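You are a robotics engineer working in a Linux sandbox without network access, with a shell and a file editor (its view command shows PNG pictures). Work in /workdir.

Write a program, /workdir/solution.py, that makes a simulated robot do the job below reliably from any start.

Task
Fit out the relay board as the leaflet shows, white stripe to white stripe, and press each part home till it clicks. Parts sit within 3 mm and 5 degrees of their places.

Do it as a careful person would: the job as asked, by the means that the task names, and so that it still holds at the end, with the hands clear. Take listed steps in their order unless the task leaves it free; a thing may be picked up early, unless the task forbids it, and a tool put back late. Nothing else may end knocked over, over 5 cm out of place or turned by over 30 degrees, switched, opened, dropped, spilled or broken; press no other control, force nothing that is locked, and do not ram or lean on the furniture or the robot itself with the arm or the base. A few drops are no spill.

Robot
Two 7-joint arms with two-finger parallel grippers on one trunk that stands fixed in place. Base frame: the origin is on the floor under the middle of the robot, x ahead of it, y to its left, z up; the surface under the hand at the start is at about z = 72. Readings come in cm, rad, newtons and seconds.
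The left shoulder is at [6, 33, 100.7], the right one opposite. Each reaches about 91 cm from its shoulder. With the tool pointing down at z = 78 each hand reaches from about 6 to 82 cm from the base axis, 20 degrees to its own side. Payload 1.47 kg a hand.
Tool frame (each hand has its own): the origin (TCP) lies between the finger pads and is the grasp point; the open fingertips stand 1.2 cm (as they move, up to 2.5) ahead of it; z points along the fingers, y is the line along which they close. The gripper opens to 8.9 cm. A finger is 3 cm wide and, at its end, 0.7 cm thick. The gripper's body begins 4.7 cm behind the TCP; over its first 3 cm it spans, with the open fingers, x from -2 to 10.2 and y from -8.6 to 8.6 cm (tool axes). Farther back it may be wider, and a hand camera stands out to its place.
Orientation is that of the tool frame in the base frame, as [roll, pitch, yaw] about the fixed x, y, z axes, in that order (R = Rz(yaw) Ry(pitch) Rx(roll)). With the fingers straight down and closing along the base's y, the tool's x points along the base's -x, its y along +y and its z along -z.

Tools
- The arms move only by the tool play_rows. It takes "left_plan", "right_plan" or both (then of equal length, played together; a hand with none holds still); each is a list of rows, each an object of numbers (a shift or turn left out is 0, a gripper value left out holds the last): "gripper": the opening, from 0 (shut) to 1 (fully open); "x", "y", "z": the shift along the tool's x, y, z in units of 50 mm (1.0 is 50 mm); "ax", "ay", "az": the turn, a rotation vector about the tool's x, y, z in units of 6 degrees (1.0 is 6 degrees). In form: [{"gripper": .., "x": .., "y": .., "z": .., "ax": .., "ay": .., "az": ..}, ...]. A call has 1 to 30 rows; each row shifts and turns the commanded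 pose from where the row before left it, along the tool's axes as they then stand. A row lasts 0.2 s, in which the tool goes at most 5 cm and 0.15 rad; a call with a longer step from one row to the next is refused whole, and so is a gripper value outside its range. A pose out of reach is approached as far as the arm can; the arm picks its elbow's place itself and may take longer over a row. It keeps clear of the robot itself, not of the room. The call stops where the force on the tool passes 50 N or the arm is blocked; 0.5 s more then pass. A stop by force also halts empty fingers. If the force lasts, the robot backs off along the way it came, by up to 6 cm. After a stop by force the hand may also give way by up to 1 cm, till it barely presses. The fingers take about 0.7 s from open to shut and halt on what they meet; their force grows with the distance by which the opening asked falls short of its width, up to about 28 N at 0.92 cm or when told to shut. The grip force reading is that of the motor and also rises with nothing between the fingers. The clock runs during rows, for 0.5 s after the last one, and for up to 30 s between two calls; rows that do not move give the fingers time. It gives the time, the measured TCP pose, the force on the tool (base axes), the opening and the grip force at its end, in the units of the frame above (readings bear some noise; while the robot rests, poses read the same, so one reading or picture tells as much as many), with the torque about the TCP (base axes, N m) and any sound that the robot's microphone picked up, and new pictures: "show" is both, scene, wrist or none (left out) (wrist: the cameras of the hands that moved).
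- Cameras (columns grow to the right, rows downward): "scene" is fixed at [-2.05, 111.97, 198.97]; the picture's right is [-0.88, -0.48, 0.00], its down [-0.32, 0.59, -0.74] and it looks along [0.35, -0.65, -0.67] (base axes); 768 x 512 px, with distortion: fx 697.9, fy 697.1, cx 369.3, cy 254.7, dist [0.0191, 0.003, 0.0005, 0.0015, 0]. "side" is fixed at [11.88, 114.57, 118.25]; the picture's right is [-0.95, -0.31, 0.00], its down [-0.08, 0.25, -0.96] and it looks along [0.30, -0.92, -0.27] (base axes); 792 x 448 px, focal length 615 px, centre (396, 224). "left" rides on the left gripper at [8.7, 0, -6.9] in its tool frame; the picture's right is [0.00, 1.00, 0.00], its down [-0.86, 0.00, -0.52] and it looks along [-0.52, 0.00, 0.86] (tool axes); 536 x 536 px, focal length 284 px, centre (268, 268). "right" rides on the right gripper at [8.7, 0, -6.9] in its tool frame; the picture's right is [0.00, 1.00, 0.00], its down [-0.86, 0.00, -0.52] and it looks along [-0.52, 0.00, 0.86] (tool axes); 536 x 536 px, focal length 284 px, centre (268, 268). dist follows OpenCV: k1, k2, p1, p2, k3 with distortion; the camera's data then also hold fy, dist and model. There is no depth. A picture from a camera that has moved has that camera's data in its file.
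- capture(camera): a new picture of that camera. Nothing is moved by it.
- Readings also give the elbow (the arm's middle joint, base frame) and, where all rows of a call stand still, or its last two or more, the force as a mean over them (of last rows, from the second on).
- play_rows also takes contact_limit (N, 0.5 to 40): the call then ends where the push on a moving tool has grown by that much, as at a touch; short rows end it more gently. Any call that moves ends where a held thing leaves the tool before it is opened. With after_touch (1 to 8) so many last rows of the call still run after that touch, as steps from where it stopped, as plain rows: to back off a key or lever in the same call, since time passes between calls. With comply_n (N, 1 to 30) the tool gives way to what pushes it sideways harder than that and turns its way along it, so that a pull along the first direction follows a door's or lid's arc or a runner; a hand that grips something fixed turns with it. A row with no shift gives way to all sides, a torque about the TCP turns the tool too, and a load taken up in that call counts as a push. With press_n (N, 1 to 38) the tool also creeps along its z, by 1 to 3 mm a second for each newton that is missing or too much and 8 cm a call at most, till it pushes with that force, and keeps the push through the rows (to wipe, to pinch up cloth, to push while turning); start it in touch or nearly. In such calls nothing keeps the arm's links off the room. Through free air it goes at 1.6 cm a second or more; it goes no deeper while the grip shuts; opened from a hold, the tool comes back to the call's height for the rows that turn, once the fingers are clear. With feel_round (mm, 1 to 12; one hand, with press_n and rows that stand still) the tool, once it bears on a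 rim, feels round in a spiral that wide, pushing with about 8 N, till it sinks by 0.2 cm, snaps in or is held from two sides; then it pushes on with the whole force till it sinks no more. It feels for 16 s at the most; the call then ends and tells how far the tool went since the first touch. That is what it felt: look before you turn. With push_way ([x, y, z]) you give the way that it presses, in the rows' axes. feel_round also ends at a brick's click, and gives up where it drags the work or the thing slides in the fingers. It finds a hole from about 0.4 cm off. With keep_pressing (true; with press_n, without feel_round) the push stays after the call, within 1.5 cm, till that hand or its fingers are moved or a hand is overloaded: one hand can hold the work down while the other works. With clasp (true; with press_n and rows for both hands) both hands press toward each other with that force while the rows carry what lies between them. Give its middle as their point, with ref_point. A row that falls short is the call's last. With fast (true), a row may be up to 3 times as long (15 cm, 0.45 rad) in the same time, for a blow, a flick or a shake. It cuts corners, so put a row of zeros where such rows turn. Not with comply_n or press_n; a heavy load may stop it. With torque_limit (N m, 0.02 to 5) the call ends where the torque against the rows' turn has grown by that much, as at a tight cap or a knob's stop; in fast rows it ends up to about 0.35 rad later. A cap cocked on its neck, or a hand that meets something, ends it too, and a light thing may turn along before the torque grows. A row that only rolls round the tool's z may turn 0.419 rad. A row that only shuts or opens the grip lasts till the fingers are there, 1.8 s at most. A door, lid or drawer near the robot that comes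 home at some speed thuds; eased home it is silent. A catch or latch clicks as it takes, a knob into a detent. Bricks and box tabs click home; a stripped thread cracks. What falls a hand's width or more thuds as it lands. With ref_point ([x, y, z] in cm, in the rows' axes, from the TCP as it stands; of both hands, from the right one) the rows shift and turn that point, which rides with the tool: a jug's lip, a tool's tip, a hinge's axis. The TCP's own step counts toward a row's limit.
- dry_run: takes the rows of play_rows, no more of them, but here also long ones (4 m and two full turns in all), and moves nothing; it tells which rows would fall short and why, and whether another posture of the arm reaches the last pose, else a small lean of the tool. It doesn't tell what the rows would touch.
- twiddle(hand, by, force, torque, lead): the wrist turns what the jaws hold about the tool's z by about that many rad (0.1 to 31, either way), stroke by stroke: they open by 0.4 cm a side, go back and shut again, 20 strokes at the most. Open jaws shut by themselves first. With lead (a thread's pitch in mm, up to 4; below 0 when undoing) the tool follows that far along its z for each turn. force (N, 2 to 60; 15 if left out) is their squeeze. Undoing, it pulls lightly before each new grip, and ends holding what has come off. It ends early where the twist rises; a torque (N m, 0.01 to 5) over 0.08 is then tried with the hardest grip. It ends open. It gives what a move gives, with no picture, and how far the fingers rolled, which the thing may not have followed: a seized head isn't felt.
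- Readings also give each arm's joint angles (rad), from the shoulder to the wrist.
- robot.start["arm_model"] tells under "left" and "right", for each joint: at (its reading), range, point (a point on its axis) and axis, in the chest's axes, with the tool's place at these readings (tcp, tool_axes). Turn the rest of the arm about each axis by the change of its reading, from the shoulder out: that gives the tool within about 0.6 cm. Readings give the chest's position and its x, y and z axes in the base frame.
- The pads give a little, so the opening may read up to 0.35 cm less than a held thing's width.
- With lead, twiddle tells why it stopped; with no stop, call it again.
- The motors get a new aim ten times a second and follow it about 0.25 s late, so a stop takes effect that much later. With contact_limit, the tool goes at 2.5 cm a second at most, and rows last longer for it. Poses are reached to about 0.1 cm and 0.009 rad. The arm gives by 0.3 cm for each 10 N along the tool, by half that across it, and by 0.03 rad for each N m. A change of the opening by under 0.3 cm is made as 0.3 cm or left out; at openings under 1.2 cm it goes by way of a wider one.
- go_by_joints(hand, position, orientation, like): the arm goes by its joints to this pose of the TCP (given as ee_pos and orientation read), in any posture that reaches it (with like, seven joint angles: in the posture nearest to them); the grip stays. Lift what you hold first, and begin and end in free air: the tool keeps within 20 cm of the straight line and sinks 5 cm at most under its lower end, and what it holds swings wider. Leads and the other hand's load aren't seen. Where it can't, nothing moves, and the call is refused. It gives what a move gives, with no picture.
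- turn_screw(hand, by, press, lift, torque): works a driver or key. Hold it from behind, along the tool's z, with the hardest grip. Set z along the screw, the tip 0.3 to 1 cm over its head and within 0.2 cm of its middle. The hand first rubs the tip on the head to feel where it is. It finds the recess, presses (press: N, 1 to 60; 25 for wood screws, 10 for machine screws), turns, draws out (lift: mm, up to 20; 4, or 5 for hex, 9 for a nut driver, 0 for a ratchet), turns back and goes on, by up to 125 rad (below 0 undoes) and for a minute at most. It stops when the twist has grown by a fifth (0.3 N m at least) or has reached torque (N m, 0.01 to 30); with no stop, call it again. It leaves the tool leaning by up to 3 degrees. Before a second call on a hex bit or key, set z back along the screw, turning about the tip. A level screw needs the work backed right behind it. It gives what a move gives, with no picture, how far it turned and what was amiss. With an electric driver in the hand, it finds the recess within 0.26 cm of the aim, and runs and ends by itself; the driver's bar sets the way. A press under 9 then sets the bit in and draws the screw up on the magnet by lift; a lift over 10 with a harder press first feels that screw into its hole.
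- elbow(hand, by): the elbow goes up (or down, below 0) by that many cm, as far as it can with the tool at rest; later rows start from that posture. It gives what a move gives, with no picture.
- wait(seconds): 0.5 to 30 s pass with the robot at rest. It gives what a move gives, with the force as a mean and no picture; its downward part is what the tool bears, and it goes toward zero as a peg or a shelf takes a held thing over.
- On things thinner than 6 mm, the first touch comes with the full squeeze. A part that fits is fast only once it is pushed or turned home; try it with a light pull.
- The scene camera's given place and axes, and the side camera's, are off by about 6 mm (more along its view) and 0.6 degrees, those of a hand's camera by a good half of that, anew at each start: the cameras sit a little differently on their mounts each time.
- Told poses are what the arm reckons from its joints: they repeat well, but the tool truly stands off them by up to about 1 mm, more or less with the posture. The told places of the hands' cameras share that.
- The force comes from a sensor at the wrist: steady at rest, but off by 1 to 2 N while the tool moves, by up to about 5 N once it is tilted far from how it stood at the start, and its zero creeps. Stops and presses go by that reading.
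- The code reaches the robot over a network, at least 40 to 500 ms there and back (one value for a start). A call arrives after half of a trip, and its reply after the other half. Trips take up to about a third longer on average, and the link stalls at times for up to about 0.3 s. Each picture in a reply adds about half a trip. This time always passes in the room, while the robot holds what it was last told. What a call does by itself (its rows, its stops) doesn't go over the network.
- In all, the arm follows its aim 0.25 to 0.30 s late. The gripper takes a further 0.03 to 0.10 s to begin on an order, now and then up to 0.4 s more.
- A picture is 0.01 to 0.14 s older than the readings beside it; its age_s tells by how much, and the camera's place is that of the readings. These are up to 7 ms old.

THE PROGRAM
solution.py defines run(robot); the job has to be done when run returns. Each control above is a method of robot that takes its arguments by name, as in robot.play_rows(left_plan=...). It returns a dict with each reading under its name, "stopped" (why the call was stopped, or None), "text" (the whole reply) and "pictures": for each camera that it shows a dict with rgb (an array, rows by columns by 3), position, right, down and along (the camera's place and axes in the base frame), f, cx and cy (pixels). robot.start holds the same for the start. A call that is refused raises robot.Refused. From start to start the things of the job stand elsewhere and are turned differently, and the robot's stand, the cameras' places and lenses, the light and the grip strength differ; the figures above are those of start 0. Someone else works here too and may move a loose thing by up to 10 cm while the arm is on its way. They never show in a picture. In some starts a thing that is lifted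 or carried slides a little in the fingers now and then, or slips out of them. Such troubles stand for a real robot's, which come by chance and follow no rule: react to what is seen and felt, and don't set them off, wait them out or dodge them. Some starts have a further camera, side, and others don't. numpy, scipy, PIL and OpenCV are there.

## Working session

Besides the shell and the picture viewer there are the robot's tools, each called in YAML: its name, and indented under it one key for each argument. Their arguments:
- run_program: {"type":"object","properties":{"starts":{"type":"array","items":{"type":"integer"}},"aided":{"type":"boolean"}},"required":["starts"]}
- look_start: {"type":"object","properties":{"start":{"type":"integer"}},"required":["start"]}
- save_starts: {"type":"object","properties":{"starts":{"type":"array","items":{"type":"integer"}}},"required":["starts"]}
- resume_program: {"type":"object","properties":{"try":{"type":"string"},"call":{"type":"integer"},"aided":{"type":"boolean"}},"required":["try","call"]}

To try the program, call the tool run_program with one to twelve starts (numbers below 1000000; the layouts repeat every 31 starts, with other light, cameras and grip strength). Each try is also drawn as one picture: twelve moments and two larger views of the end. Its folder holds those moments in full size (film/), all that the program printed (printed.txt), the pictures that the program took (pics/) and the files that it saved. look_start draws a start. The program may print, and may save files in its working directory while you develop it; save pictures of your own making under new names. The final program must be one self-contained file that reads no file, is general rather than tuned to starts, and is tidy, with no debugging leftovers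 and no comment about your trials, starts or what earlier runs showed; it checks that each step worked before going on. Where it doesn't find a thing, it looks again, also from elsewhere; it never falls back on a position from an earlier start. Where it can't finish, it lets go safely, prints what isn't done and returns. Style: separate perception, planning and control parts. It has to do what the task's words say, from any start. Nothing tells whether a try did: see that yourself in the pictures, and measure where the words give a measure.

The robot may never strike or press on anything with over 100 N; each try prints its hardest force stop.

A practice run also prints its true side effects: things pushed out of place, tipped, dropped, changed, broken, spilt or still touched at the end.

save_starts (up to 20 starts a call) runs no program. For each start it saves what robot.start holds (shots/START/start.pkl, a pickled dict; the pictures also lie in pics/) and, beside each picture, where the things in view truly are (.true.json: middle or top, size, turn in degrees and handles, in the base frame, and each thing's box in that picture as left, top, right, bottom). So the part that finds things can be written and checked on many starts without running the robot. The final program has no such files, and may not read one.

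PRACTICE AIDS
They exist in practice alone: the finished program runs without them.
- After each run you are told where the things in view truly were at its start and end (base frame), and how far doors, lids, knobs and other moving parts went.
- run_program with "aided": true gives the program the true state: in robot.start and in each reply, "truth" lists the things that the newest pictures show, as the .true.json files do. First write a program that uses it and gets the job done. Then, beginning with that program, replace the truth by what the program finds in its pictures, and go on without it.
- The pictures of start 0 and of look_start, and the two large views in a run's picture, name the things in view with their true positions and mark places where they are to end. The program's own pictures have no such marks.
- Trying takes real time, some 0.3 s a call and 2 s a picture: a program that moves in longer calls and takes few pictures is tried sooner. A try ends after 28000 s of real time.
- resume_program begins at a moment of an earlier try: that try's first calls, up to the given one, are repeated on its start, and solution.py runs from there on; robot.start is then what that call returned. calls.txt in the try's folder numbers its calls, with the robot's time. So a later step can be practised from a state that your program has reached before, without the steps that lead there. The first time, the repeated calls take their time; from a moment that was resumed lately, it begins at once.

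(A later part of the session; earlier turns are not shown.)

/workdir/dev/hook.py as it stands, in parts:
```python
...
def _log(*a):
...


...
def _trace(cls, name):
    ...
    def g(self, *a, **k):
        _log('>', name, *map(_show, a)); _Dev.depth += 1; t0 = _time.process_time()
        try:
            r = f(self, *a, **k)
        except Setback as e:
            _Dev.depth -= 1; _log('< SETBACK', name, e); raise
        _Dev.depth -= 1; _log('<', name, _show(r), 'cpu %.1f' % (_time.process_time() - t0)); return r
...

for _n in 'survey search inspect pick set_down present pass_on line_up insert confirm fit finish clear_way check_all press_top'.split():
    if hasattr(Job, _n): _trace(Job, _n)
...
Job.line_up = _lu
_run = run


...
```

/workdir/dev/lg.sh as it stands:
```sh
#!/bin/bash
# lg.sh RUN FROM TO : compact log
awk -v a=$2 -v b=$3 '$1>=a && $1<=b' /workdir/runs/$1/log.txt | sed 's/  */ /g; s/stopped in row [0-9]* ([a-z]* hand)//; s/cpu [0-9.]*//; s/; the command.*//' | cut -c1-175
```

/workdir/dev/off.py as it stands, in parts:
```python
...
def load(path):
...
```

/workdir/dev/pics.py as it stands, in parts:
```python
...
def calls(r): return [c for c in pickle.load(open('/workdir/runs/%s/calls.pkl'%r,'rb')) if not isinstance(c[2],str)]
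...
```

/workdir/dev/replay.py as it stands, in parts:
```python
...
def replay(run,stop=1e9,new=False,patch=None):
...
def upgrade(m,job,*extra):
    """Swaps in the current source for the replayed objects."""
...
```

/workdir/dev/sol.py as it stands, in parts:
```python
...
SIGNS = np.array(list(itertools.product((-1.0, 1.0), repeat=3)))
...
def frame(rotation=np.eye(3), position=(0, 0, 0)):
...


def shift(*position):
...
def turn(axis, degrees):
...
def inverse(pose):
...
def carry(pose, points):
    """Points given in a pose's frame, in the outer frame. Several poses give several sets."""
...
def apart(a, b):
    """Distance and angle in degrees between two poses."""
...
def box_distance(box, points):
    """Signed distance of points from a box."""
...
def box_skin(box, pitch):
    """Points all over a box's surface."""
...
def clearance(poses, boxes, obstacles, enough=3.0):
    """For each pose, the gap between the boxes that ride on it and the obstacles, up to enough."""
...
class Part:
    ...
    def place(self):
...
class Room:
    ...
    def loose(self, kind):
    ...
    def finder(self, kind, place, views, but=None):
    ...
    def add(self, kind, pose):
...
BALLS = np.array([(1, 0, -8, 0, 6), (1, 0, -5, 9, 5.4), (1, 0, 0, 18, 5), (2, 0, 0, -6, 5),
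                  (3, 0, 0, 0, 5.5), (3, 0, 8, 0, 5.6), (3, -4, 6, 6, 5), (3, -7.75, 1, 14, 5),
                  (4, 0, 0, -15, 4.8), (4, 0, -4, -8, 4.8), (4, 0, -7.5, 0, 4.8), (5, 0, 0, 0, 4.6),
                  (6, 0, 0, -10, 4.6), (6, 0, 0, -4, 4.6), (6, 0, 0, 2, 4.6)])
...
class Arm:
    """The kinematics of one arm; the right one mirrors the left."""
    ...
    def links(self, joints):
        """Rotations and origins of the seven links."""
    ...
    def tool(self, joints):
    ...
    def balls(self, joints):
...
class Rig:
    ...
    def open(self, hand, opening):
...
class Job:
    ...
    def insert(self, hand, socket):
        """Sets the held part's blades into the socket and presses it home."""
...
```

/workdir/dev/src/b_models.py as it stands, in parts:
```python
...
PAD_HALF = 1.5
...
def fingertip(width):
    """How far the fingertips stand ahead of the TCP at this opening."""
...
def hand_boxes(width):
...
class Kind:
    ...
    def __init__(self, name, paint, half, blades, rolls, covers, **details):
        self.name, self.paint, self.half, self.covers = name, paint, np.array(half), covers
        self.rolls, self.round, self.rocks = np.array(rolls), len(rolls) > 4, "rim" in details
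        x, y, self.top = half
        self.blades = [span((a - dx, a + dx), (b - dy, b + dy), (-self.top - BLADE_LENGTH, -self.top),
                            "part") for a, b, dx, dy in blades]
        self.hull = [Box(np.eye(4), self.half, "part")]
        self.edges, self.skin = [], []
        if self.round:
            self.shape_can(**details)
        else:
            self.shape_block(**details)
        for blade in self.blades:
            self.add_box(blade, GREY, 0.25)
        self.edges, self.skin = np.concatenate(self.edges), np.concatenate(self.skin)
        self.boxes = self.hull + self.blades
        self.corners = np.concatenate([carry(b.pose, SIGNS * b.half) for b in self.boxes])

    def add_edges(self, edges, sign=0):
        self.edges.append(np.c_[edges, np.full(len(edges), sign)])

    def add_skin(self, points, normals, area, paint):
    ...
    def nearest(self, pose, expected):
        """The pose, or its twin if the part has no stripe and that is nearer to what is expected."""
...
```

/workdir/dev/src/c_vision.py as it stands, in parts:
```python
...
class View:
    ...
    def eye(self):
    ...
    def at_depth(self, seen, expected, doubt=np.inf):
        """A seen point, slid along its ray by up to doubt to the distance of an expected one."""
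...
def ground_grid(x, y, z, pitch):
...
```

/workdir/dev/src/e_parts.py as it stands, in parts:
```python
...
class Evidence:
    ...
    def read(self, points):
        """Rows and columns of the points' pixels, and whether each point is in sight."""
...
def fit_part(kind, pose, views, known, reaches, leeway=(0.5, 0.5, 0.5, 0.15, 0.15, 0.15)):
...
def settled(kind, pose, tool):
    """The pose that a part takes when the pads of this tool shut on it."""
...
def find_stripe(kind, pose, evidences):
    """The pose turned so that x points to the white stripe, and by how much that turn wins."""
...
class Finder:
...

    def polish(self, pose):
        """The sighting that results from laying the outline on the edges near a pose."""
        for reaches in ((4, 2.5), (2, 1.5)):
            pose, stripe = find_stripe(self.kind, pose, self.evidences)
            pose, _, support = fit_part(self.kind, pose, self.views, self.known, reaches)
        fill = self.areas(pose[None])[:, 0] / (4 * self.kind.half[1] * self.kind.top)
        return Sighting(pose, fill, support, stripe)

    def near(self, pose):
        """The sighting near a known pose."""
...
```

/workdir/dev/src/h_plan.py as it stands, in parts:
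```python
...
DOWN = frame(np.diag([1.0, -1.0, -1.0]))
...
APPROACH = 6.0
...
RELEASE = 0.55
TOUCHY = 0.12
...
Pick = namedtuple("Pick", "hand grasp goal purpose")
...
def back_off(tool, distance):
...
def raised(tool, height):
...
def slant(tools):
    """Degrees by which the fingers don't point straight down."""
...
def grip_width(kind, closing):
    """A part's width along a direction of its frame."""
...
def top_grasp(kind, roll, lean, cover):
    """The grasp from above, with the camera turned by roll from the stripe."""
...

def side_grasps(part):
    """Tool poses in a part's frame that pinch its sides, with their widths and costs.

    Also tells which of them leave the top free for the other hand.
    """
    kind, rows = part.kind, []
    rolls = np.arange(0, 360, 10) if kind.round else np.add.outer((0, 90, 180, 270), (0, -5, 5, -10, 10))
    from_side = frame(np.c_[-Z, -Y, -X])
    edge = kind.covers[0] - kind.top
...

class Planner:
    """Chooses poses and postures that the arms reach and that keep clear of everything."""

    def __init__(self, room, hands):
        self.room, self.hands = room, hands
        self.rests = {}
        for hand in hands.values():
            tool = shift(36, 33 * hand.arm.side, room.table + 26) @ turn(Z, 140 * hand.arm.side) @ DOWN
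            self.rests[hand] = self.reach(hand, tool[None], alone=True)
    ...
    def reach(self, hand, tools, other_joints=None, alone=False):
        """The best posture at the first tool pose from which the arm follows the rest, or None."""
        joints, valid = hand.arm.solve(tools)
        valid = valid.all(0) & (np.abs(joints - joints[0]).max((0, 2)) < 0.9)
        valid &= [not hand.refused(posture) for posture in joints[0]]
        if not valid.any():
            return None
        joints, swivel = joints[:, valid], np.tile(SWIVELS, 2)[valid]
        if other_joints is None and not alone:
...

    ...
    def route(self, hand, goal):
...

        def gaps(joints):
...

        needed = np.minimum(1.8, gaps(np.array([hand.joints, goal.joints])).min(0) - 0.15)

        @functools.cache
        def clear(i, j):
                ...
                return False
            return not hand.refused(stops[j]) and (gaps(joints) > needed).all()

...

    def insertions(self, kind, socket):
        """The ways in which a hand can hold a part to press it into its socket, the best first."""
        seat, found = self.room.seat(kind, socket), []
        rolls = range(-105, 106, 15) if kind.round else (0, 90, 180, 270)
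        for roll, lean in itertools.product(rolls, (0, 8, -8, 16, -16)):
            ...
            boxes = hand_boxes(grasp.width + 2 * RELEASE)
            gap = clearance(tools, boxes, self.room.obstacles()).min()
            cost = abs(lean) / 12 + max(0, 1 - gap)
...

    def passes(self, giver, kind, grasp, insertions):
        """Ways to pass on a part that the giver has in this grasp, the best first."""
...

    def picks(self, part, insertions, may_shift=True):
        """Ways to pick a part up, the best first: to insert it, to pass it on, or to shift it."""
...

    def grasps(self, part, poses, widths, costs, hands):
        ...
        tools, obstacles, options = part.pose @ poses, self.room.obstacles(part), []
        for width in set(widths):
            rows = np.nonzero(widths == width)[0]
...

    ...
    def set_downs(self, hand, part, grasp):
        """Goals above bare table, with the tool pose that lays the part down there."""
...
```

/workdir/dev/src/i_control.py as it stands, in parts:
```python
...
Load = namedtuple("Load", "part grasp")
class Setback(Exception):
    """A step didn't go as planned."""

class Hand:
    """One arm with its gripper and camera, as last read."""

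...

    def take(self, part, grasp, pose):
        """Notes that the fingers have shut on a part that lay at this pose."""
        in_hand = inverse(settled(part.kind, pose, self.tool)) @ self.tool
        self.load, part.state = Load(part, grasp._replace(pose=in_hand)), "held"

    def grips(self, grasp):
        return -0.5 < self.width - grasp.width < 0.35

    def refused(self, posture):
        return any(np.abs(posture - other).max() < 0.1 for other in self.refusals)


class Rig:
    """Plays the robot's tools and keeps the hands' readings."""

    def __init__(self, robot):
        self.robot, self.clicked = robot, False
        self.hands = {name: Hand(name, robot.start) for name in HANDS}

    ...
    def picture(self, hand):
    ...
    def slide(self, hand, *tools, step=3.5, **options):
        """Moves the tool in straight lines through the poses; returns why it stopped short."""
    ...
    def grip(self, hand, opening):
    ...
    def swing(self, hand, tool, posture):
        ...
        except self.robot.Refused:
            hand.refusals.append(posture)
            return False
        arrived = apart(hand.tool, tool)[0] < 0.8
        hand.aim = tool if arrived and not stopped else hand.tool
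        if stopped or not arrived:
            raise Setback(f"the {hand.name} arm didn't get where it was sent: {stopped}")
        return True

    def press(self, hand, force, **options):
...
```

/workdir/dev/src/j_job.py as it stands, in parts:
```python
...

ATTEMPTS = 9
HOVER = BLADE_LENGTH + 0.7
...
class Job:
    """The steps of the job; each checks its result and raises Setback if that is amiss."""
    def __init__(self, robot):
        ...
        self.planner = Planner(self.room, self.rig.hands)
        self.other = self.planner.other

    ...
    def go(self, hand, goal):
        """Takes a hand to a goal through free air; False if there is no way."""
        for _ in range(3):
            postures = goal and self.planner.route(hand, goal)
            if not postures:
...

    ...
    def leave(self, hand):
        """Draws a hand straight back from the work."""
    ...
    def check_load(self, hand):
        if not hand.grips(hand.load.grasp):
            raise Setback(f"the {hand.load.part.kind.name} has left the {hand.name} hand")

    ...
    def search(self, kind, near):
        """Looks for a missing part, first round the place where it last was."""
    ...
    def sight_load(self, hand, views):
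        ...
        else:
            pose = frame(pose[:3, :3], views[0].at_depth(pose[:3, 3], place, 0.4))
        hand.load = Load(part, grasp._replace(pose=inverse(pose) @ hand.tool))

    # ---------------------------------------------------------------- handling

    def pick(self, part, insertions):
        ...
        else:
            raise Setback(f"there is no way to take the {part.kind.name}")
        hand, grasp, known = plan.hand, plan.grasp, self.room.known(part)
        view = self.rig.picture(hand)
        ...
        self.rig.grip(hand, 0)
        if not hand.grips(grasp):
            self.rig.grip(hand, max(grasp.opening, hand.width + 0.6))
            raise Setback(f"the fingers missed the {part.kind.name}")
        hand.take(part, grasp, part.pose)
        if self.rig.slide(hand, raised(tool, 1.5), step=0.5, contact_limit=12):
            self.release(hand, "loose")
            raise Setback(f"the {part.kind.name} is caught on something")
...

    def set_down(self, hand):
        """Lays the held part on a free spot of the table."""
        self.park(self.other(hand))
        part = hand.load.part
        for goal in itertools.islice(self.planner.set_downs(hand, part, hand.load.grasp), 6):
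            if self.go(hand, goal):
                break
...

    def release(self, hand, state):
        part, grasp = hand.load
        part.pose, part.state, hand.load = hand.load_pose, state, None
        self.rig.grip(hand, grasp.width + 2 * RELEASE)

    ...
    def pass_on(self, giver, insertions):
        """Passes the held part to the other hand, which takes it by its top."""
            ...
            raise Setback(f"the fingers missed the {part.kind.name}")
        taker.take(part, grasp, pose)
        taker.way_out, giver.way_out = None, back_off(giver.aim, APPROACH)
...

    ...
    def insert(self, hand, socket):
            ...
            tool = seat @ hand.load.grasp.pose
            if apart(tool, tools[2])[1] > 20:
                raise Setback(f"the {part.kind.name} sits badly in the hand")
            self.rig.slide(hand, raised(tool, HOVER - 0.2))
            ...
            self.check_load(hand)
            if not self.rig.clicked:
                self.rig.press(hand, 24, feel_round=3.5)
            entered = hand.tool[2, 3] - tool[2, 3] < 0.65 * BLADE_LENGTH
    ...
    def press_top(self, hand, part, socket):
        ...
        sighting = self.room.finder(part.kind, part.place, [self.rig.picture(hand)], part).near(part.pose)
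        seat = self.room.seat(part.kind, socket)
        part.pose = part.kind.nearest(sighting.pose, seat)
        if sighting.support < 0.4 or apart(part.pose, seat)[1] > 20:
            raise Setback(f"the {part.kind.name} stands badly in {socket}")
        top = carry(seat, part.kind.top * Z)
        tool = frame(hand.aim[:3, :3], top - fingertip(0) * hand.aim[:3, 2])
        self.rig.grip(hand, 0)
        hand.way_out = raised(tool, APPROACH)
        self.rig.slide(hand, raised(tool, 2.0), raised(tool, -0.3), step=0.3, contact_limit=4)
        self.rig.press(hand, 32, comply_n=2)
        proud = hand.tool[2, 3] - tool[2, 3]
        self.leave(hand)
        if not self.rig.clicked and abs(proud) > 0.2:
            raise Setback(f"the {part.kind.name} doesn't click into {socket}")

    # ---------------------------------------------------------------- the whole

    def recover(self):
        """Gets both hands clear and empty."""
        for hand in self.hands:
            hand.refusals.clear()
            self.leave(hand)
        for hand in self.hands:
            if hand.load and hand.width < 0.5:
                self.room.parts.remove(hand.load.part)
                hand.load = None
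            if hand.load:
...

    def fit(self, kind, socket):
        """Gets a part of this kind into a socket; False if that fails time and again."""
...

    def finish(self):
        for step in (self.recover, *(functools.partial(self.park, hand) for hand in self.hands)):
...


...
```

View /workdir/dev/a.png

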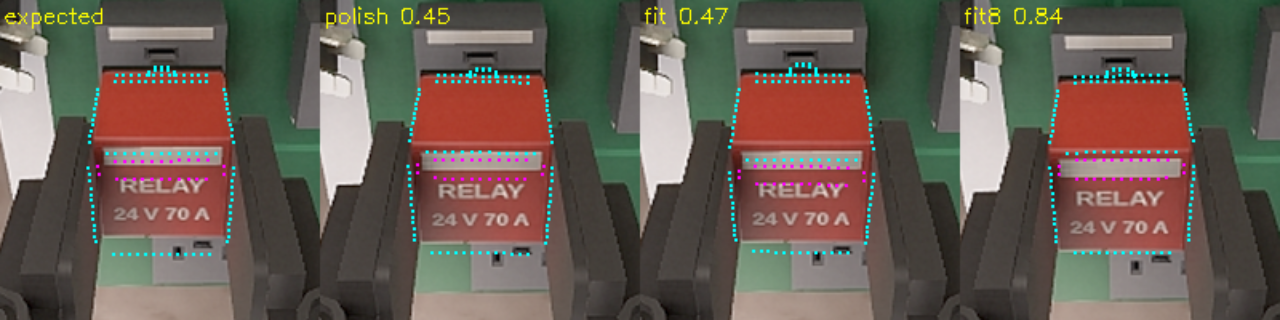

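```bash
cd /workdir/dev; cat > r2.py <<'EOF'
import pickle,glob,sys,numpy as np
sys.path.insert(0,'.');from sol import *
np.set_printoptions(precision=2,suppress=True,linewidth=150)
for d in sorted(glob.glob('/workdir/runs/%s*'%sys.argv[1])):
    C=[c for c in pickle.load(open(d+'/calls.pkl','rb')) if not isinstance(c[2],str)]
    st=C[0][2];arm={'left':Arm(1,st['chest position']),'right':Arm(-1,st['chest position'])}
    last={h:np.array(st[h+'_joint angles']) for h in arm};dr=[];q6=[];miny=0;q3=[]
    for i,(n,k,r) in enumerate(C[1:],1):
        if n=='capture':continue
        for h in arm:
            q=np.array(r[h+'_joint angles'])
            if n=='play_rows' and h+'_plan' in k:
                dr.append((round(float(np.linalg.norm(arm[h].links(q)[1][3]-arm[h].links(last[h])[1][3])),1),i));q6.append((q[5],i))
            last[h]=q;q3.append(abs(q[2]))
            if h=='right' and i>3: miny=min(miny,(arm[h].balls(q)[:,1]-BALLS[:,4]).min())
    w=(arm['right'].balls(st['right_joint angles'])[:,1]-BALLS[:,4]).min()
    print(d[-8:],'elbow moves',sorted(dr)[-4:],'q6',[(float(a),b) for a,b in sorted(q6)[:6:2]],'miny %.1f start %.1f'%(miny,w),'q3',max(q3))
EOF
python r2.py 016; python r2.py 009
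```

```text
6_start1 elbow moves [(4.8, 125), (4.8, 150), (5.0, 147), (5.3, 70)] q6 [(0.501, 309), (0.511, 91), (0.538, 311)] miny -47.1 start -49.5 q3 0.946
_start15 elbow moves [(4.9, 219), (4.9, 280), (4.9, 292), (5.1, 112)] q6 [(0.501, 177), (0.531, 290), (0.536, 209)] miny -47.0 start -49.4 q3 1.442
6_start2 elbow moves [(5.1, 231), (5.2, 274), (5.2, 286), (18.9, 149)] q6 [(-0.005, 149), (0.469, 45), (0.51, 47)] miny -46.0 start -49.6 q3 1.796
6_start3 elbow moves [(4.9, 198), (5.0, 143), (5.3, 154), (5.4, 140)] q6 [(0.534, 140), (0.565, 142), (0.595, 76)] miny -46.9 start -49.6 q3 1.822
9_start0 elbow moves [(4.9, 313), (5.3, 89), (5.3, 149), (7.6, 86)] q6 [(0.464, 147), (0.546, 179), (0.546, 252)] miny -46.3 start -49.9 q3 2.77
```

```bash
cd /workdir/dev; python - <<'EOF'
import pickle,numpy as np
for run,rg,h in (('016_start2',range(143,150),'left'),('009_start0',range(84,88),'left')):
  C=[c for c in pickle.load(open('/workdir/runs/%s/calls.pkl'%run,'rb')) if not isinstance(c[2],str)]
  for i in rg:
    n,k,r=C[i]
    if n!='capture': print(i,n,r[h+'_joint angles'],r[h+'_elbow'],r[h+'_ee_pos'],r[h+'_orientation'],np.round(k.get('like',0),2))
EOF
./lg.sh 016_start2 130 148 | grep -E 'Pass|Pick|near|load'
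```

```text
143 go_by_joints [0.188, -0.611, -0.161, 2.543, -0.098, 1.208, 2.536] [-6.21, 36.2, 127.71] [36.01, 33.04, 97.96] [-3.14, 0.0, 2.445] [ 0.31  0.5  -0.    1.94  0.9   1.2   1.1 ]
144 play_rows [0.188, -0.613, -0.161, 2.543, -0.098, 1.208, 2.536] [-6.21, 36.2, 127.71] [36.01, 33.04, 97.97] [-3.14, 0.0, 2.445] 0
145 go_by_joints [-0.649, -0.349, 1.234, 2.524, 1.415, 0.599, 0.002] [2.31, 24.0, 128.82] [42.85, 4.82, 89.32] [2.524, 0.051, 0.513] [-0.69 -0.4   1.26  2.52  1.45  0.64 -0.01]
148 play_rows [-0.648, -0.349, 1.234, 2.524, 1.415, 0.599, 0.003] [2.31, 24.0, 128.82] [42.85, 4.81, 89.33] [2.524, 0.051, 0.515] 0
149 play_rows [-0.438, 0.34, 1.196, 2.374, 1.712, -0.005, -0.534] [18.6, 33.48, 127.69] [44.42, 1.7, 84.17] [2.444, 0.066, 0.522] 0
85 play_rows [-0.963, -0.188, 1.363, 2.496, 1.484, 0.798, -0.7] [7.7, 26.41, 129.7] [43.83, 6.16, 88.22] [2.353, -0.098, 0.093] 0
86 play_rows [-1.438, -0.396, 1.915, 2.407, 1.723, 0.874, -0.773] [9.21, 19.51, 127.0] [44.7, 2.09, 84.02] [2.365, -0.105, 0.094] 0
87 play_rows [-1.436, -0.396, 1.913, 2.407, 1.723, 0.874, -0.773] [9.21, 19.51, 127.0] [44.68, 2.08, 84.03] [2.365, -0.105, 0.094] 0
135 311.3 near blue relay 2v [ 71.32 -15.09 73.89] fill [0.74 0.85] sup 0.75 stripe 0.00 err [0.12 0.06 0.06] dyaw 0 tilt 97.8 (true 97)
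142 327.6 < pick Pick(right pass slant 13 spare 1.20) 
145 337.1 < present Pass(roll 0 lean 16) 
147 337.1 near blue relay 2v [45.09 -0.01 81.9 ] fill [0.54 0.41] sup 0.76 stripe 0.79 err [-0. 0.1 -0.09] dyaw -149 tilt 44.6 (true 44)
147 337.1 load moved [ 0.08 0.01 -0.04] [-4.59 0.18 0.09] err [ 0.03 0.11 -0.07] dyaw -149 tilt 44.4 (true 44)
```

```bash
cd /workdir/dev; cat > ed.py <<'EOF'
def sub(f,a,b,n=1):
    s=open('/workdir/dev/src/'+f).read();assert s.count(a)>=1,(f,a);open('/workdir/dev/src/'+f,'w').write(s.replace(a,b) if n==0 else s.replace(a,b,n))
def block(f,a,b,new):
    s=open('/workdir/dev/src/'+f).read();i=s.index(a);j=s.index(b,i+1) if b else len(s);open('/workdir/dev/src/'+f,'w').write(s[:i]+new+s[j:])
EOF
python - <<'EOF'
from ed import *
block('h_plan.py',"def side_grasps(","class Planner:",'''def passing_grasps(part):
    """Tool poses in a part's frame that pinch its pin end and leave its top free.

    Returns the poses, the widths and the costs.
    """
    kind, rows = part.kind, []
    rolls = np.arange(0, 360, 10) if kind.round else np.add.outer((0, 90, 180, 270), (0, -5, 5, -10, 10))
    from_side = frame(np.c_[-Z, -Y, -X])
    lying = abs(part.pose[2, 2]) < 0.7
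    for roll, lean in itertools.product(rolls.ravel(), [-5, 5, *range(-40, 41, 10)]):
        facing = turn(Z, roll) @ from_side @ turn(Y, lean)
        tilt = slant(part.pose @ facing)
        if tilt > (42 if lying else 72):
            continue
        width = grip_width(kind, facing[:3, 1])
        square = roll if kind.round else 90 * np.round(roll / 90)
        deep = 0.35 if kind.round else grip_width(kind, turn(Z, square)[:3, 0]) / 2
        faces = [ground_grid((0.05 - deep, deep), (0.05 - kind.top, kind.top), side * width / 2, 0.1)
                 for side in (1, -1)]
        faces = carry(turn(Z, square), np.reshape(faces, (2, -1, 3))[..., [0, 2, 1]])
        edge = kind.covers[0] - kind.top - 0.6 * deep * np.tan(np.radians(abs(lean)))
        pivot = shift(0, 0, edge) @ facing @ shift(PAD_HALF, 0, 0)
        local = carry(inverse(pivot), faces)
        depths = np.arange(-1.0, (1.0 if kind.round else deep) + 0.1, 0.1)
        under = (np.abs(local[..., 0]) < PAD_HALF) & (local[..., 2] < depths[:, None, None])
        full = 2 * deep * kind.covers[0]
        for depth, area in zip(depths, 0.01 * under.sum(2).min(1)):
            if area > min(0.6 * full, 0.9) * (1.5 if kind.round else 1):
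                cost = 2 * max(0, 1 - area / full) + (tilt / 35) ** 2 + (lean / 25) ** 2 * lying
                cost += abs(roll - square) / 6 + kind.round * max(0, 0.9 - depth)
                rows.append((back_off(pivot, fingertip(width) - depth), width, cost))
    return rows


def any_grasps(part):
    """Tool poses in a part's frame whose pads meet it at two places opposite each other.

    Such a grasp is good enough to carry the part elsewhere. Returns what passing_grasps does.
    """
    rows, skin = [], part.kind.surface
    asides, depths = np.array(list(itertools.product(np.arange(-1.6, 1.7, 0.4),
                                                     np.arange(-1.2, 1.3, 0.2)))).T
    leans = [np.eye(4)] + [turn(Z, way) @ turn(X, tilt) @ turn(Z, -way)
                           for tilt in (15, 30) for way in range(0, 360, 60)]
    heading = np.degrees(np.arctan2(part.pose[1, 2], part.pose[0, 2]))
    for lean, yaw in itertools.product(leans, range(0, 180, 10)):
        facing = frame(part.pose[:3, :3].T) @ turn(Z, heading) @ lean @ turn(Z, yaw) @ DOWN
        local = carry(inverse(facing), skin)
        x, y, z = local.T
        inward = np.minimum(PAD_HALF - np.abs(x - asides[:, None]), depths[:, None] - z)
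        ends, rims, patches = [], 0, []
        for side in (1, -1):
            reach = np.where(inward > 0.22, side * y, -9)
            ends.append(reach.max(1))
            rims = np.maximum(rims, np.where(inward > -0.08, side * y, -9).max(1) - ends[-1])
            touching = (reach > ends[-1][:, None] - 0.05)[..., None]
            patches.append([pick(np.where(touching, local[:, ::2], far), 1)
                            for pick, far in ((np.min, 9), (np.max, -9))])
        (low_a, high_a), (low_b, high_b) = patches
        overlap = np.minimum(high_a, high_b) - np.maximum(low_a, low_b)
        width = np.ceil((ends[0] + ends[1]) * 10) / 10
        skew = np.linalg.norm(np.minimum(overlap, 0), axis=1) / np.maximum(width, 0.1)
        cost = 6 * skew - np.clip(overlap, 0, 0.7).sum(1) + (slant(lean @ DOWN) / 35) ** 2
        cost += 0.5 * np.abs(asides) + np.maximum(0, 0.5 - depths)
        for i in np.nonzero((width > 0.7) & (rims < 0.07) & (skew < 0.3))[0]:
            pose = facing @ shift(asides[i], (ends[0][i] - ends[1][i]) / 2,
                                  depths[i] - fingertip(width[i]))
            rows += [(pose, width[i], cost[i]), (pose @ turn(Z, 180), width[i], cost[i])]
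    return rows


''')
sub('b_models.py',"""        self.corners = np.concatenate([carry(b.pose, SIGNS * b.half) for b in self.boxes])
""","""        self.corners = np.concatenate([carry(b.pose, SIGNS * b.half) for b in self.boxes])
        points = np.concatenate([box_skin(box, 0.3) for box in self.boxes])
        outer = np.min([box_distance(box, points) for box in self.hull], 0) > -0.02
        self.surface = points[outer][np.unique(np.round(points[outer] * 6), True, axis=0)[1]]
""")
block('h_plan.py',"    def insertions(self, kind, socket):","        rolls = range(-105",'''    def insertions(self, part, socket):
        """The ways in which a hand can hold a part to press it into its socket, the best first."""
        kind, obstacles = part.kind, self.room.obstacles(part)
        seat, found = self.room.seat(kind, socket), []
''')
sub('h_plan.py',"gap = clearance(tools, boxes, self.room.obstacles()).min()","gap = clearance(tools, boxes, obstacles).min()")
block('h_plan.py',"    def picks(","        for width in set(widths)",'''    def picks(self, part, insertions):
        """Ways to pick a part up, the best first: to insert it, to pass it on, or to shift it."""
        kind, obstacles = part.kind, self.room.obstacles(part)
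        for _, hand, roll, lean in insertions if part.pose[2, 2] > 0.9 else ():
            grasp = top_grasp(kind, roll, lean, kind.covers[1])
            tools = back_off(part.pose @ grasp.pose, np.array([APPROACH, 2, 0]))
            goal = self.reach(hand, tools, alone=True)
            if goal and clearance(tools, hand_boxes(grasp.opening), obstacles).min() > TOUCHY:
                yield Pick(hand, grasp, goal, "insert")
        givers = {self.other(insertion.hand): insertion.cost for insertion in insertions[::-1]}
        for hand, grasp, goal in itertools.islice(self.grasps(part, passing_grasps(part), givers), 20):
            if next(self.passes(hand, kind, grasp, insertions), None):
                yield Pick(hand, grasp, goal, "pass")
        either = dict.fromkeys(self.hands.values(), 0)
        for hand, grasp, goal in itertools.islice(self.grasps(part, any_grasps(part), either), 20):
            if next(self.set_downs(hand, part, grasp), None):
                yield Pick(hand, grasp, goal, "shift")

    def grasps(self, part, rows, hands):
        """Those of the grasps that one of the hands can make; hands maps each to an extra cost."""
        if not rows:
            return
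        poses, widths, costs = map(np.array, zip(*rows))
        tools, obstacles, options = part.pose @ poses, self.room.obstacles(part), []
''')
sub('h_plan.py',"""            return not hand.refused(stops[j]) and (gaps(joints) > needed).all()""","""            return not hand.refused(stops[i], stops[j]) and (gaps(joints) > needed).all()""")
sub('h_plan.py',"""        valid &= [not hand.refused(posture) for posture in joints[0]]
""","")
sub('h_plan.py',"""        needed = np.minimum(1.8, gaps(np.array([hand.joints, goal.joints])).min(0) - 0.15)
""","""        at_start, at_goal = gaps(np.array([hand.joints, goal.joints]))
        if at_goal.min() < 0.4:
            return None
        needed = np.minimum(1.8, np.minimum(at_start, at_goal) - 0.15)
""")
block('i_control.py',"    def take(","class Rig",'''    def take(self, part, grasp, pose):
        """Notes that the fingers have shut on a part that is now at this pose."""
        grasp = grasp._replace(pose=inverse(pose) @ self.tool)
        self.load, part.state = Load(part, grasp), "held"

    @property
    def empty(self):
        return self.width < 0.6

    def grips(self, grasp):
        return -0.5 < self.width - grasp.width < 0.35

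    def refused(self, start, end):
        return any(np.abs(np.r_[start, end] - way).max() < 0.15 for way in self.refusals)


''')
sub('i_control.py',"hand.refusals.append(posture)","hand.refusals.append(np.r_[hand.joints, posture])")
sub('i_control.py',"""        hand.aim = tool if arrived and not stopped else hand.tool
        if stopped or not arrived:
""","""        hand.aim = tool if arrived and not stopped else hand.tool
        if hand.load and hand.empty:
            raise Setback(f"the {hand.load.part.kind.name} slipped out of the {hand.name} hand")
        if stopped or not arrived:
""")
block('e_parts.py',"    def polish(","        fill =",'''    def polish(self, pose):
        """The sighting that results from laying the outline on the edges near a pose."""
        scale = min(view.focal / np.linalg.norm(view.eye - pose[:3, 3]) for view in self.views)
        wide = float(np.clip(round(0.35 * scale), 3, 8))
        pose = fit_part(self.kind, pose, self.views, self.known, (wide, 0.7 * wide)).pose
        for reaches in ((3.5, 2.5), (2, 1.5)):
            pose, stripe = find_stripe(self.kind, pose, self.evidences)
            pose, _, support = fit_part(self.kind, pose, self.views, self.known, reaches)
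''')
sub('j_job.py',"for _ in range(3):\n            postures","for _ in range(6):\n            postures")
sub('j_job.py',"""        if not hand.grips(hand.load.grasp):
            raise Setback(f"the {hand.load.part.kind.name} has left the {hand.name} hand")""","""        if hand.empty:
            raise Setback(f"the {hand.load.part.kind.name} slipped out of the {hand.name} hand")""")
sub('j_job.py',"""            pose = frame(pose[:3, :3], views[0].at_depth(pose[:3, 3], place, 0.4))
""","""            slid = np.linalg.norm(views[0].at_depth(pose[:3, 3], place) - place) > 0.22
            pose = frame(pose[:3, :3], views[0].at_depth(pose[:3, 3], place, 0.12 if slid else 0.35))
""")
sub('j_job.py',"""        hand.load = Load(part, grasp._replace(pose=inverse(pose) @ hand.tool))

    # ---------------------------------------------------------------- handling""","""        hand.take(part, grasp, pose)

    # ---------------------------------------------------------------- handling""")
sub('j_job.py',"""        if not hand.grips(grasp):
            self.rig.grip(hand, max(grasp.opening, hand.width + 0.6))
            raise Setback(f"the fingers missed the {part.kind.name}")
        hand.take(part, grasp, part.pose)
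""","""        squarely = plan.purpose != "shift"
        if hand.empty or squarely and not hand.grips(grasp):
            self.rig.grip(hand, max(grasp.opening, hand.width + 0.6))
            raise Setback(f"the fingers missed the {part.kind.name}")
        hand.take(part, grasp, settled(part.kind, part.pose, hand.tool) if squarely else part.pose)
""")
sub('j_job.py',"""        if self.rig.slide(hand, raised(tool, 1.5), step=0.5, contact_limit=12):
""","""        if self.rig.slide(hand, raised(tool, 1.5), step=0.5, contact_limit=12) and not hand.empty:
""")
sub('j_job.py',"taker.take(part, grasp, pose)","taker.take(part, grasp, settled(part.kind, pose, taker.tool))")
sub('j_job.py',"""        part, grasp = hand.load
        part.pose, part.state, hand.load = hand.load_pose, state, None
        self.rig.grip(hand, grasp.width + 2 * RELEASE)""","""        part = hand.load.part
        part.pose, part.state, hand.load = hand.load_pose, state, None
        self.rig.grip(hand, hand.width + 2 * RELEASE)""")
sub('j_job.py',"if hand.load and hand.width < 0.5:","if hand.load and hand.empty:")
sub('j_job.py',"""            raise Setback(f"there is no way to take the {part.kind.name}")
""","""            raise Blocked(f"there is no way to take the {part.kind.name}", part, part.place)
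""")
sub('j_job.py',"""            if apart(tool, tools[2])[1] > 20:
""","""            gap = clearance(tool[None], hand_boxes(hand.width + 2 * RELEASE), self.room.obstacles())
            if apart(tool, tools[2])[1] > 20 or gap < 0.1:
""")
block('j_job.py',"        if not self.rig.clicked:\n            self.press_top","        top = carry(seat",'''        seat = self.room.seat(part.kind, socket)
        distance, angle = self.misfit(part, seat, [self.rig.picture(hand)])
        if not self.rig.clicked or distance > 0.5 or angle > 8:
            if distance > 1.2 or angle > 20:
                raise Setback(f"the {part.kind.name} stands badly in {socket}")
            self.press_top(hand, part, socket)
        part.state, part.pose = "seated", seat

    def misfit(self, part, seat, views):
        """By how far and how many degrees the views show a part to be off its seat."""
        sighting = self.room.finder(part.kind, part.place, views, part).near(part.pose)
        if sighting.support < 0.4:
            return np.inf, np.inf
        pose = part.kind.nearest(sighting.pose, seat)
        if len(views) == 1:
            pose = frame(pose[:3, :3], views[0].at_depth(pose[:3, 3], seat[:3, 3], 0.8))
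        return apart(pose, seat)

    def press_top(self, hand, part, socket):
        """Presses a part that stands in its socket home with the shut fingertips."""
        seat = self.room.seat(part.kind, socket)
''')
block('j_job.py',"    def fit(self","    def finish",'''    def make_room(self, part, place):
        """Shifts the loose part that lies nearest to a place, other than the given one."""
        others = [other for other in self.room.parts if other.state == "loose"
                  and other is not part and np.linalg.norm(other.place - place) < 8]
        if others:
            other = min(others, key=lambda other: np.linalg.norm(other.place - place) + other.failures)
            other.failures += 1
            self.set_down(self.pick(other, []).hand)

    def attempt(self, kind, socket):
        """One go at getting a part into a socket; False if it has only been laid elsewhere."""
        room = self.room
        if not room.loose(kind):
            self.search(kind, self.last_seen)
        part = min(room.loose(kind), key=lambda part: part.failures)
        self.last_seen, part.failures = part.place, part.failures + 1
        insertions, seat = self.planner.insertions(part, socket), room.seat(kind, socket)
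        above = raised(seat, np.array([1.2, 3]))
        if not insertions or clearance(above, kind.hull, room.obstacles(part)).min() < 0.3:
            raise Blocked(f"something lies in the way at {socket}", part, seat[:3, 3])
        plan = self.pick(part, insertions)
        if plan.purpose == "shift":
            part.failures -= 1
            self.set_down(plan.hand)
            return False
        hand = plan.hand if plan.purpose == "insert" else self.pass_on(plan.hand, insertions)
        self.insert(hand, socket)
        return True

    def fit(self, kind, socket):
        """Gets a part of this kind into a socket; False if that fails time and again."""
        self.last_seen, blocked = None, None
        for _ in range(ATTEMPTS):
            try:
                self.recover()
                if blocked:
                    self.make_room(*blocked)
                blocked = None
                if self.attempt(kind, socket):
                    return True
            except Setback as setback:
                print(f"{socket}: {setback.args[0]}")
                blocked = setback.args[1:] if isinstance(setback, Blocked) else None
        return False

''')
sub('j_job.py',"""                self.room.parts.remove(hand.load.part)
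                hand.load = None""","""                self.room.parts.remove(hand.load.part)
                hand.load = None""")
sub('j_job.py',"""            hand.refusals.clear()
            self.leave(hand)""","""            hand.refusals.clear()
            self.last_seen = hand.tool[:3, 3] if hand.load else self.last_seen
            self.leave(hand)""")
sub('j_job.py',"self.other = self.planner.other","self.other, self.last_seen = self.planner.other, None")
sub('j_job.py',"ATTEMPTS = 9","ATTEMPTS = 12")
sub('i_control.py','''class Hand:''','''class Blocked(Setback):
    """The hands can't get at a place; the arguments are a text, the part at hand and the place."""


class Hand:''')
h=open('hook.py').read()
h=h.replace("clear_way check_all","make_room check_all").replace("_log('< SETBACK', name, e)","_log('< SETBACK', name, e.args[0])")
h=h.replace("_run = run\n","""_misfit = Job.misfit


def _mf(self, *a):
    r = _misfit(self, *a); _log('  misfit', np.array(r)); return r


Job.misfit = _mf
_run = run
""")
open('hook.py','w').write(h)
EOF
python build.py dev; cat > r1.py <<'EOF'
from replay import *
import time
for run,n in (('016_start3',236),('016_start3',256),('016_start1',364)):
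    m,f=replay(run,n);job=f['fit']['self'];upgrade(m,job);globals().update({k:v for k,v in m.__dict__.items() if k[:2]!='__'})
    P=job.planner;part=f['pick']['part'];sock=f['fit']['socket'];t=time.time()
    print(part.kind.name,len(part.kind.surface));rows=any_grasps(part);print(len(rows),time.time()-t)
    ins=P.insertions(part,sock)
    for p in itertools.islice(P.picks(part,ins),3):
        print(p.purpose,p.hand.name,'w',p.grasp.width,p.grasp.opening,'closing',p.grasp.pose[:3,1],'slant',slant(p.goal.tool),'tip',carry(part.pose@p.grasp.pose,fingertip(p.grasp.width)*Z)-part.place,time.time()-t)
EOF
python r1.py 2>&1 | grep -v trying
```

```text
fuse 377
9600 1.768080472946167
shift right w 3.3 4.5 closing [ 0.03 -0.    1.  ] slant 4.00455336570039e-06 tip [ 1.03 -0.83 -0.4 ] 4.236205101013184
shift right w 2.2 3.4000000000000004 closing [-0.03  0.   -1.  ] slant 15.000000000000512 tip [ 1.12 -0.3   0.31] 4.277898550033569
shift left w 2.2 3.4000000000000004 closing [-0.03  0.   -1.  ] slant 15.000000000000512 tip [ 1.12 -0.3   0.31] 4.297247409820557
capacitor 733
13008 3.377194404602051
shift right w 5.1 6.3 closing [-0.  0.  1.] slant 14.999999999999652 tip [ 0.57  0.08 -0.58] 8.943775415420532
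shift right w 5.1 6.3 closing [ 0. -0. -1.] slant 14.999999999999652 tip [ 0.57  0.08 -0.58] 8.955610752105713
shift right w 5.1 6.3 closing [-0.  0.  1.] slant 0.0 tip [ 0.55 -0.07 -0.4 ] 8.989611625671387
capacitor 733
12786 3.402301788330078
shift right w 5.1 6.3 closing [-0.03 -0.    1.  ] slant 14.999999999999675 tip [ 0.45  0.98 -0.37] 8.753586530685425
shift right w 5.1 6.3 closing [ 0.03  0.   -1.  ] slant 14.999999999999675 tip [ 0.45  0.98 -0.37] 8.77832293510437
shift right w 4.1 5.3 closing [-0.03 -0.    1.  ] slant 0.0 tip [-0.06  0.8   0.4 ] 8.803095579147339
```

```bash
cd /workdir; ls; ls dev dev/src; wc -l dev/src/*; cat dev/build.py; cat dev/hook.py
```

```text
dev
pics
runs
shots
solution.py
start0
dev:
__pycache__
a.png
b.png
base.py
board0.pkl
build.py
cal.pkl
col.pkl
ed.py
exp.py
exp2.py
hook.py
inst.pkl
kin.py
kin0.py
lay.py
lg.sh
meas.py
measboard.py
measfing.py
measpart.py
measslot.py
off.py
ortho.py
pics.py
r1.py
r2.py
replay.py
room.pkl
scene0.png
scene1.png
scene2.png
sheet.py
sol.py
src
summ.py
t1.py
t10.py
t10b.py
t11.py
t12.py
t2.py
t3.py
t3b.py
t4.py
t5.py
t6.py
t7.py
t8.py
t9.py
v.py
w0.png
w1.png

dev/src:
a_geometry.py
b_models.py
c_vision.py
d_room.py
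e_parts.py
f_scene.py
g_arm.py
h_plan.py
i_control.py
j_job.py
   174 dev/src/a_geometry.py
   210 dev/src/b_models.py
   166 dev/src/c_vision.py
   164 dev/src/d_room.py
   238 dev/src/e_parts.py
   132 dev/src/f_scene.py
    89 dev/src/g_arm.py
   374 dev/src/h_plan.py
   126 dev/src/i_control.py
   429 dev/src/j_job.py
  2102 total
import glob,sys
src=''.join(open(f).read().rstrip('\n')+'\n\n\n' for f in sorted(glob.glob('/workdir/dev/src/*.py'))).rstrip('\n')+'\n'
open('/workdir/dev/sol.py','w').write(src)
if len(sys.argv)>1:
    hook='' if sys.argv[1]=='final' else '\n\n'+open('/workdir/dev/hook.py').read()
    open('/workdir/solution.py','w').write(src+hook)
# ---- development hook (not part of the final program)
import pickle as _pickle, time as _time, traceback as _tb
np.set_printoptions(precision=2, suppress=True, linewidth=200)
_TN = {'red relay': 'red relay', 'blue relay': 'blue relay', 'terminal block': 'terminal block',
       'fuse': 'yellow fuse', 'capacitor': 'large capacitor'}


class _Dev:
    log = None; calls = []; t = 0; n = 0; truth = []; depth = 0; ims = []; labels = []; dumps = []


def _log(*a):
    _Dev.log.write('%3d %6.1f %s%s\n' % (_Dev.n, _Dev.t, '  ' * _Dev.depth, ' '.join(map(str, a)))); _Dev.log.flush()


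def _err(kind, pose):
    T = [t for t in _Dev.truth if t['name'] == _TN[kind.name]]
    if not T: return 'no truth'
    c = carry(pose, np.array([0, 0, -0.55]))
    t = min(T, key=lambda t: np.linalg.norm(t['centre'] - c)); z = pose[:3, 2]
    tilt = np.degrees(np.arccos(np.clip(z[2], -1, 1)))
    az = np.degrees(np.arctan2(z[1], z[0])) if tilt > 30 else np.degrees(np.arctan2(pose[1, 0], pose[0, 0]))
    return 'err %s dyaw %.0f tilt %.1f (true %s)' % (c - t['centre'], (t['yaw'] - az + 180) % 360 - 180, tilt, t['tilt'])


def _overlay(kind, pose, v, label):
    c = v.project(pose[:3, 3]); r = max(8, int(3.6 * v.focal / np.linalg.norm(v.eye - pose[:3, 3]))); k = 200 / (2 * r)
    M = np.array([[k, 0, 100 - k * c[0]], [0, k, 100 - k * c[1]]]); im = cv2.warpAffine(v.raw, M, (200, 200), flags=cv2.INTER_CUBIC)
    im = (255 * (im / 255.) ** 0.7).astype(np.uint8)
    o = kind.outline(carry(inverse(pose), v.eye)); p = v.project(carry(pose, o[:, :3]))
    for u, sg in zip(p, o[:, 6]):
        u = ((u - c) * k + 100).round().astype(int)
        if (u >= 0).all() and (u < 199).all(): im[u[1]:u[1] + 2, u[0]:u[0] + 2] = (255, 0, 255) if sg else (0, 255, 255)
    cv2.putText(im, label, (2, 14), 0, 0.45, (255, 255, 0), 1)
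    _Dev.ims.append(im)


class _Spy:
    def __init__(self, robot):
        self.robot, self.start, self.Refused = robot, robot.start, robot.Refused
        _Dev.calls.append(('start', {}, {k: v for k, v in robot.start.items() if k != 'pictures'}))

    def __getattr__(self, name):
        def call(**kw):
            try:
                r = getattr(self.robot, name)(**kw)
            except self.Refused as e:
                _Dev.calls.append((name, kw, str(e))); _log('REFUSED', name, str(e)[:300]); raise
            _Dev.n += 1; _Dev.t = r.get('t', _Dev.t)
            keep = dict(r)
            if r.get('pictures'):
                keep['pictures'] = {c: dict(p, rgb=cv2.imencode('.png', p['rgb'])[1]) for c, p in r['pictures'].items()}
                _Dev.truth = r.get('truth', [])
            _Dev.calls.append((name, kw, keep))
            if name != 'capture':
                h = kw.get('hand') or ('left' if 'left_plan' in kw else 'right')
                opts = {k: v for k, v in kw.items() if k in ('contact_limit', 'press_n', 'feel_round')}
                extra = [l for l in r['text'].split('\n') if re.search('heard|felt|sank|short|slid|touch', l)]
                if name == 'go_by_joints':
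                    opts = 'dq %.2f' % np.abs(np.array(r[h + '_joint angles']) - kw['like']).max()
                _log('.', name[:4], h[0], np.array(r[h + '_ee_pos']), 'F', np.round(r[h + '_contact_force'], 0), 'w', r[h + '_width'], opts or '', (r['stopped'] or '')[:90], ' | '.join(extra)[:200])
            return r
        return call


def _show(a):
    if isinstance(a, Hand): return a.name
    if isinstance(a, Part): return '%s@%s' % (a.kind.name, a.place)
    if isinstance(a, Kind): return a.name
    if isinstance(a, str): return a
    if isinstance(a, Pick): return 'Pick(%s %s slant %.0f spare %.2f)' % (a.hand.name, a.purpose, slant(a.goal.tool), a.grasp.opening - a.grasp.width)
    if isinstance(a, Pass): return 'Pass(roll %d lean %d)' % (a.insertion.roll, a.insertion.lean)
    return ''


def _trace(cls, name):
    f = getattr(cls, name)

    def g(self, *a, **k):
        _log('>', name, *map(_show, a)); _Dev.depth += 1; t0 = _time.process_time()
        try:
            r = f(self, *a, **k)
        except Setback as e:
            _Dev.depth -= 1; _log('< SETBACK', name, e.args[0]); raise
        _Dev.depth -= 1; _log('<', name, _show(r), 'cpu %.1f' % (_time.process_time() - t0)); return r
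    setattr(cls, name, g)


for _n in 'survey search inspect pick set_down present pass_on line_up insert confirm fit finish make_room check_all press_top'.split():
    if hasattr(Job, _n): _trace(Job, _n)


def _sight(name):
    f = getattr(Finder, name)

    def g(self, x, *a, **k):
        s = f(self, x, *a, **k)
        _log('  %s %s %dv' % (name, self.kind.name, len(self.views)), s.pose[:3, 3], 'fill', s.fill, 'sup %.2f stripe %.2f' % (s.support, s.stripe), _err(self.kind, s.pose))
        for v in self.views[:2]: _overlay(self.kind, s.pose, v, '%d %s %.2f' % (_Dev.n, name, s.support))
        return s
    setattr(Finder, name, g)


_sight('near'); _sight('anyhow')
_sight_load = Job.sight_load


def _sl(self, hand, views, *a, **k):
    before = hand.load_pose; r = _sight_load(self, hand, views, *a, **k)
    d = untwist(inverse(before) @ hand.load_pose)
    _log('  load moved', d[:3], np.degrees(d[3:]), _err(hand.load.part.kind, hand.load_pose))
    _overlay(hand.load.part.kind, hand.load_pose, views[0], '%d load' % _Dev.n); return r


Job.sight_load = _sl
_line_up = Job.line_up


def _lu(self, hand, socket):
    r = _line_up(self, hand, socket); _log('  seat', r[:3, 3], 'moved', r[:3, 3] - self.room.seat(hand.load.part.kind, socket)[:3, 3], 'toolz %.2f' % (r @ hand.load.grasp.pose)[2, 3]); return r


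Job.line_up = _lu
_misfit = Job.misfit


def _mf(self, *a):
    r = _misfit(self, *a); _log('  misfit', np.array(r)); return r


Job.misfit = _mf
_run = run


def run(robot, save=True):
    _Dev.log = open('log.txt', 'w')
    try:
        _run(_Spy(robot))
    except Exception:
        _log(_tb.format_exc()); print('CRASH', _tb.format_exc()[-600:])
    finally:
        if save:
            _pickle.dump(_Dev.calls, open('calls.pkl', 'wb'))
        for i in range(0, len(_Dev.ims), 48):
            ims = _Dev.ims[i:i + 48]; ims += [ims[0] * 0] * (-len(ims) % 8)
            cv2.imwrite('fits%d.jpg' % (i // 48), np.vstack([np.hstack(ims[j:j + 8]) for j in range(0, len(ims), 8)])[..., ::-1])
```

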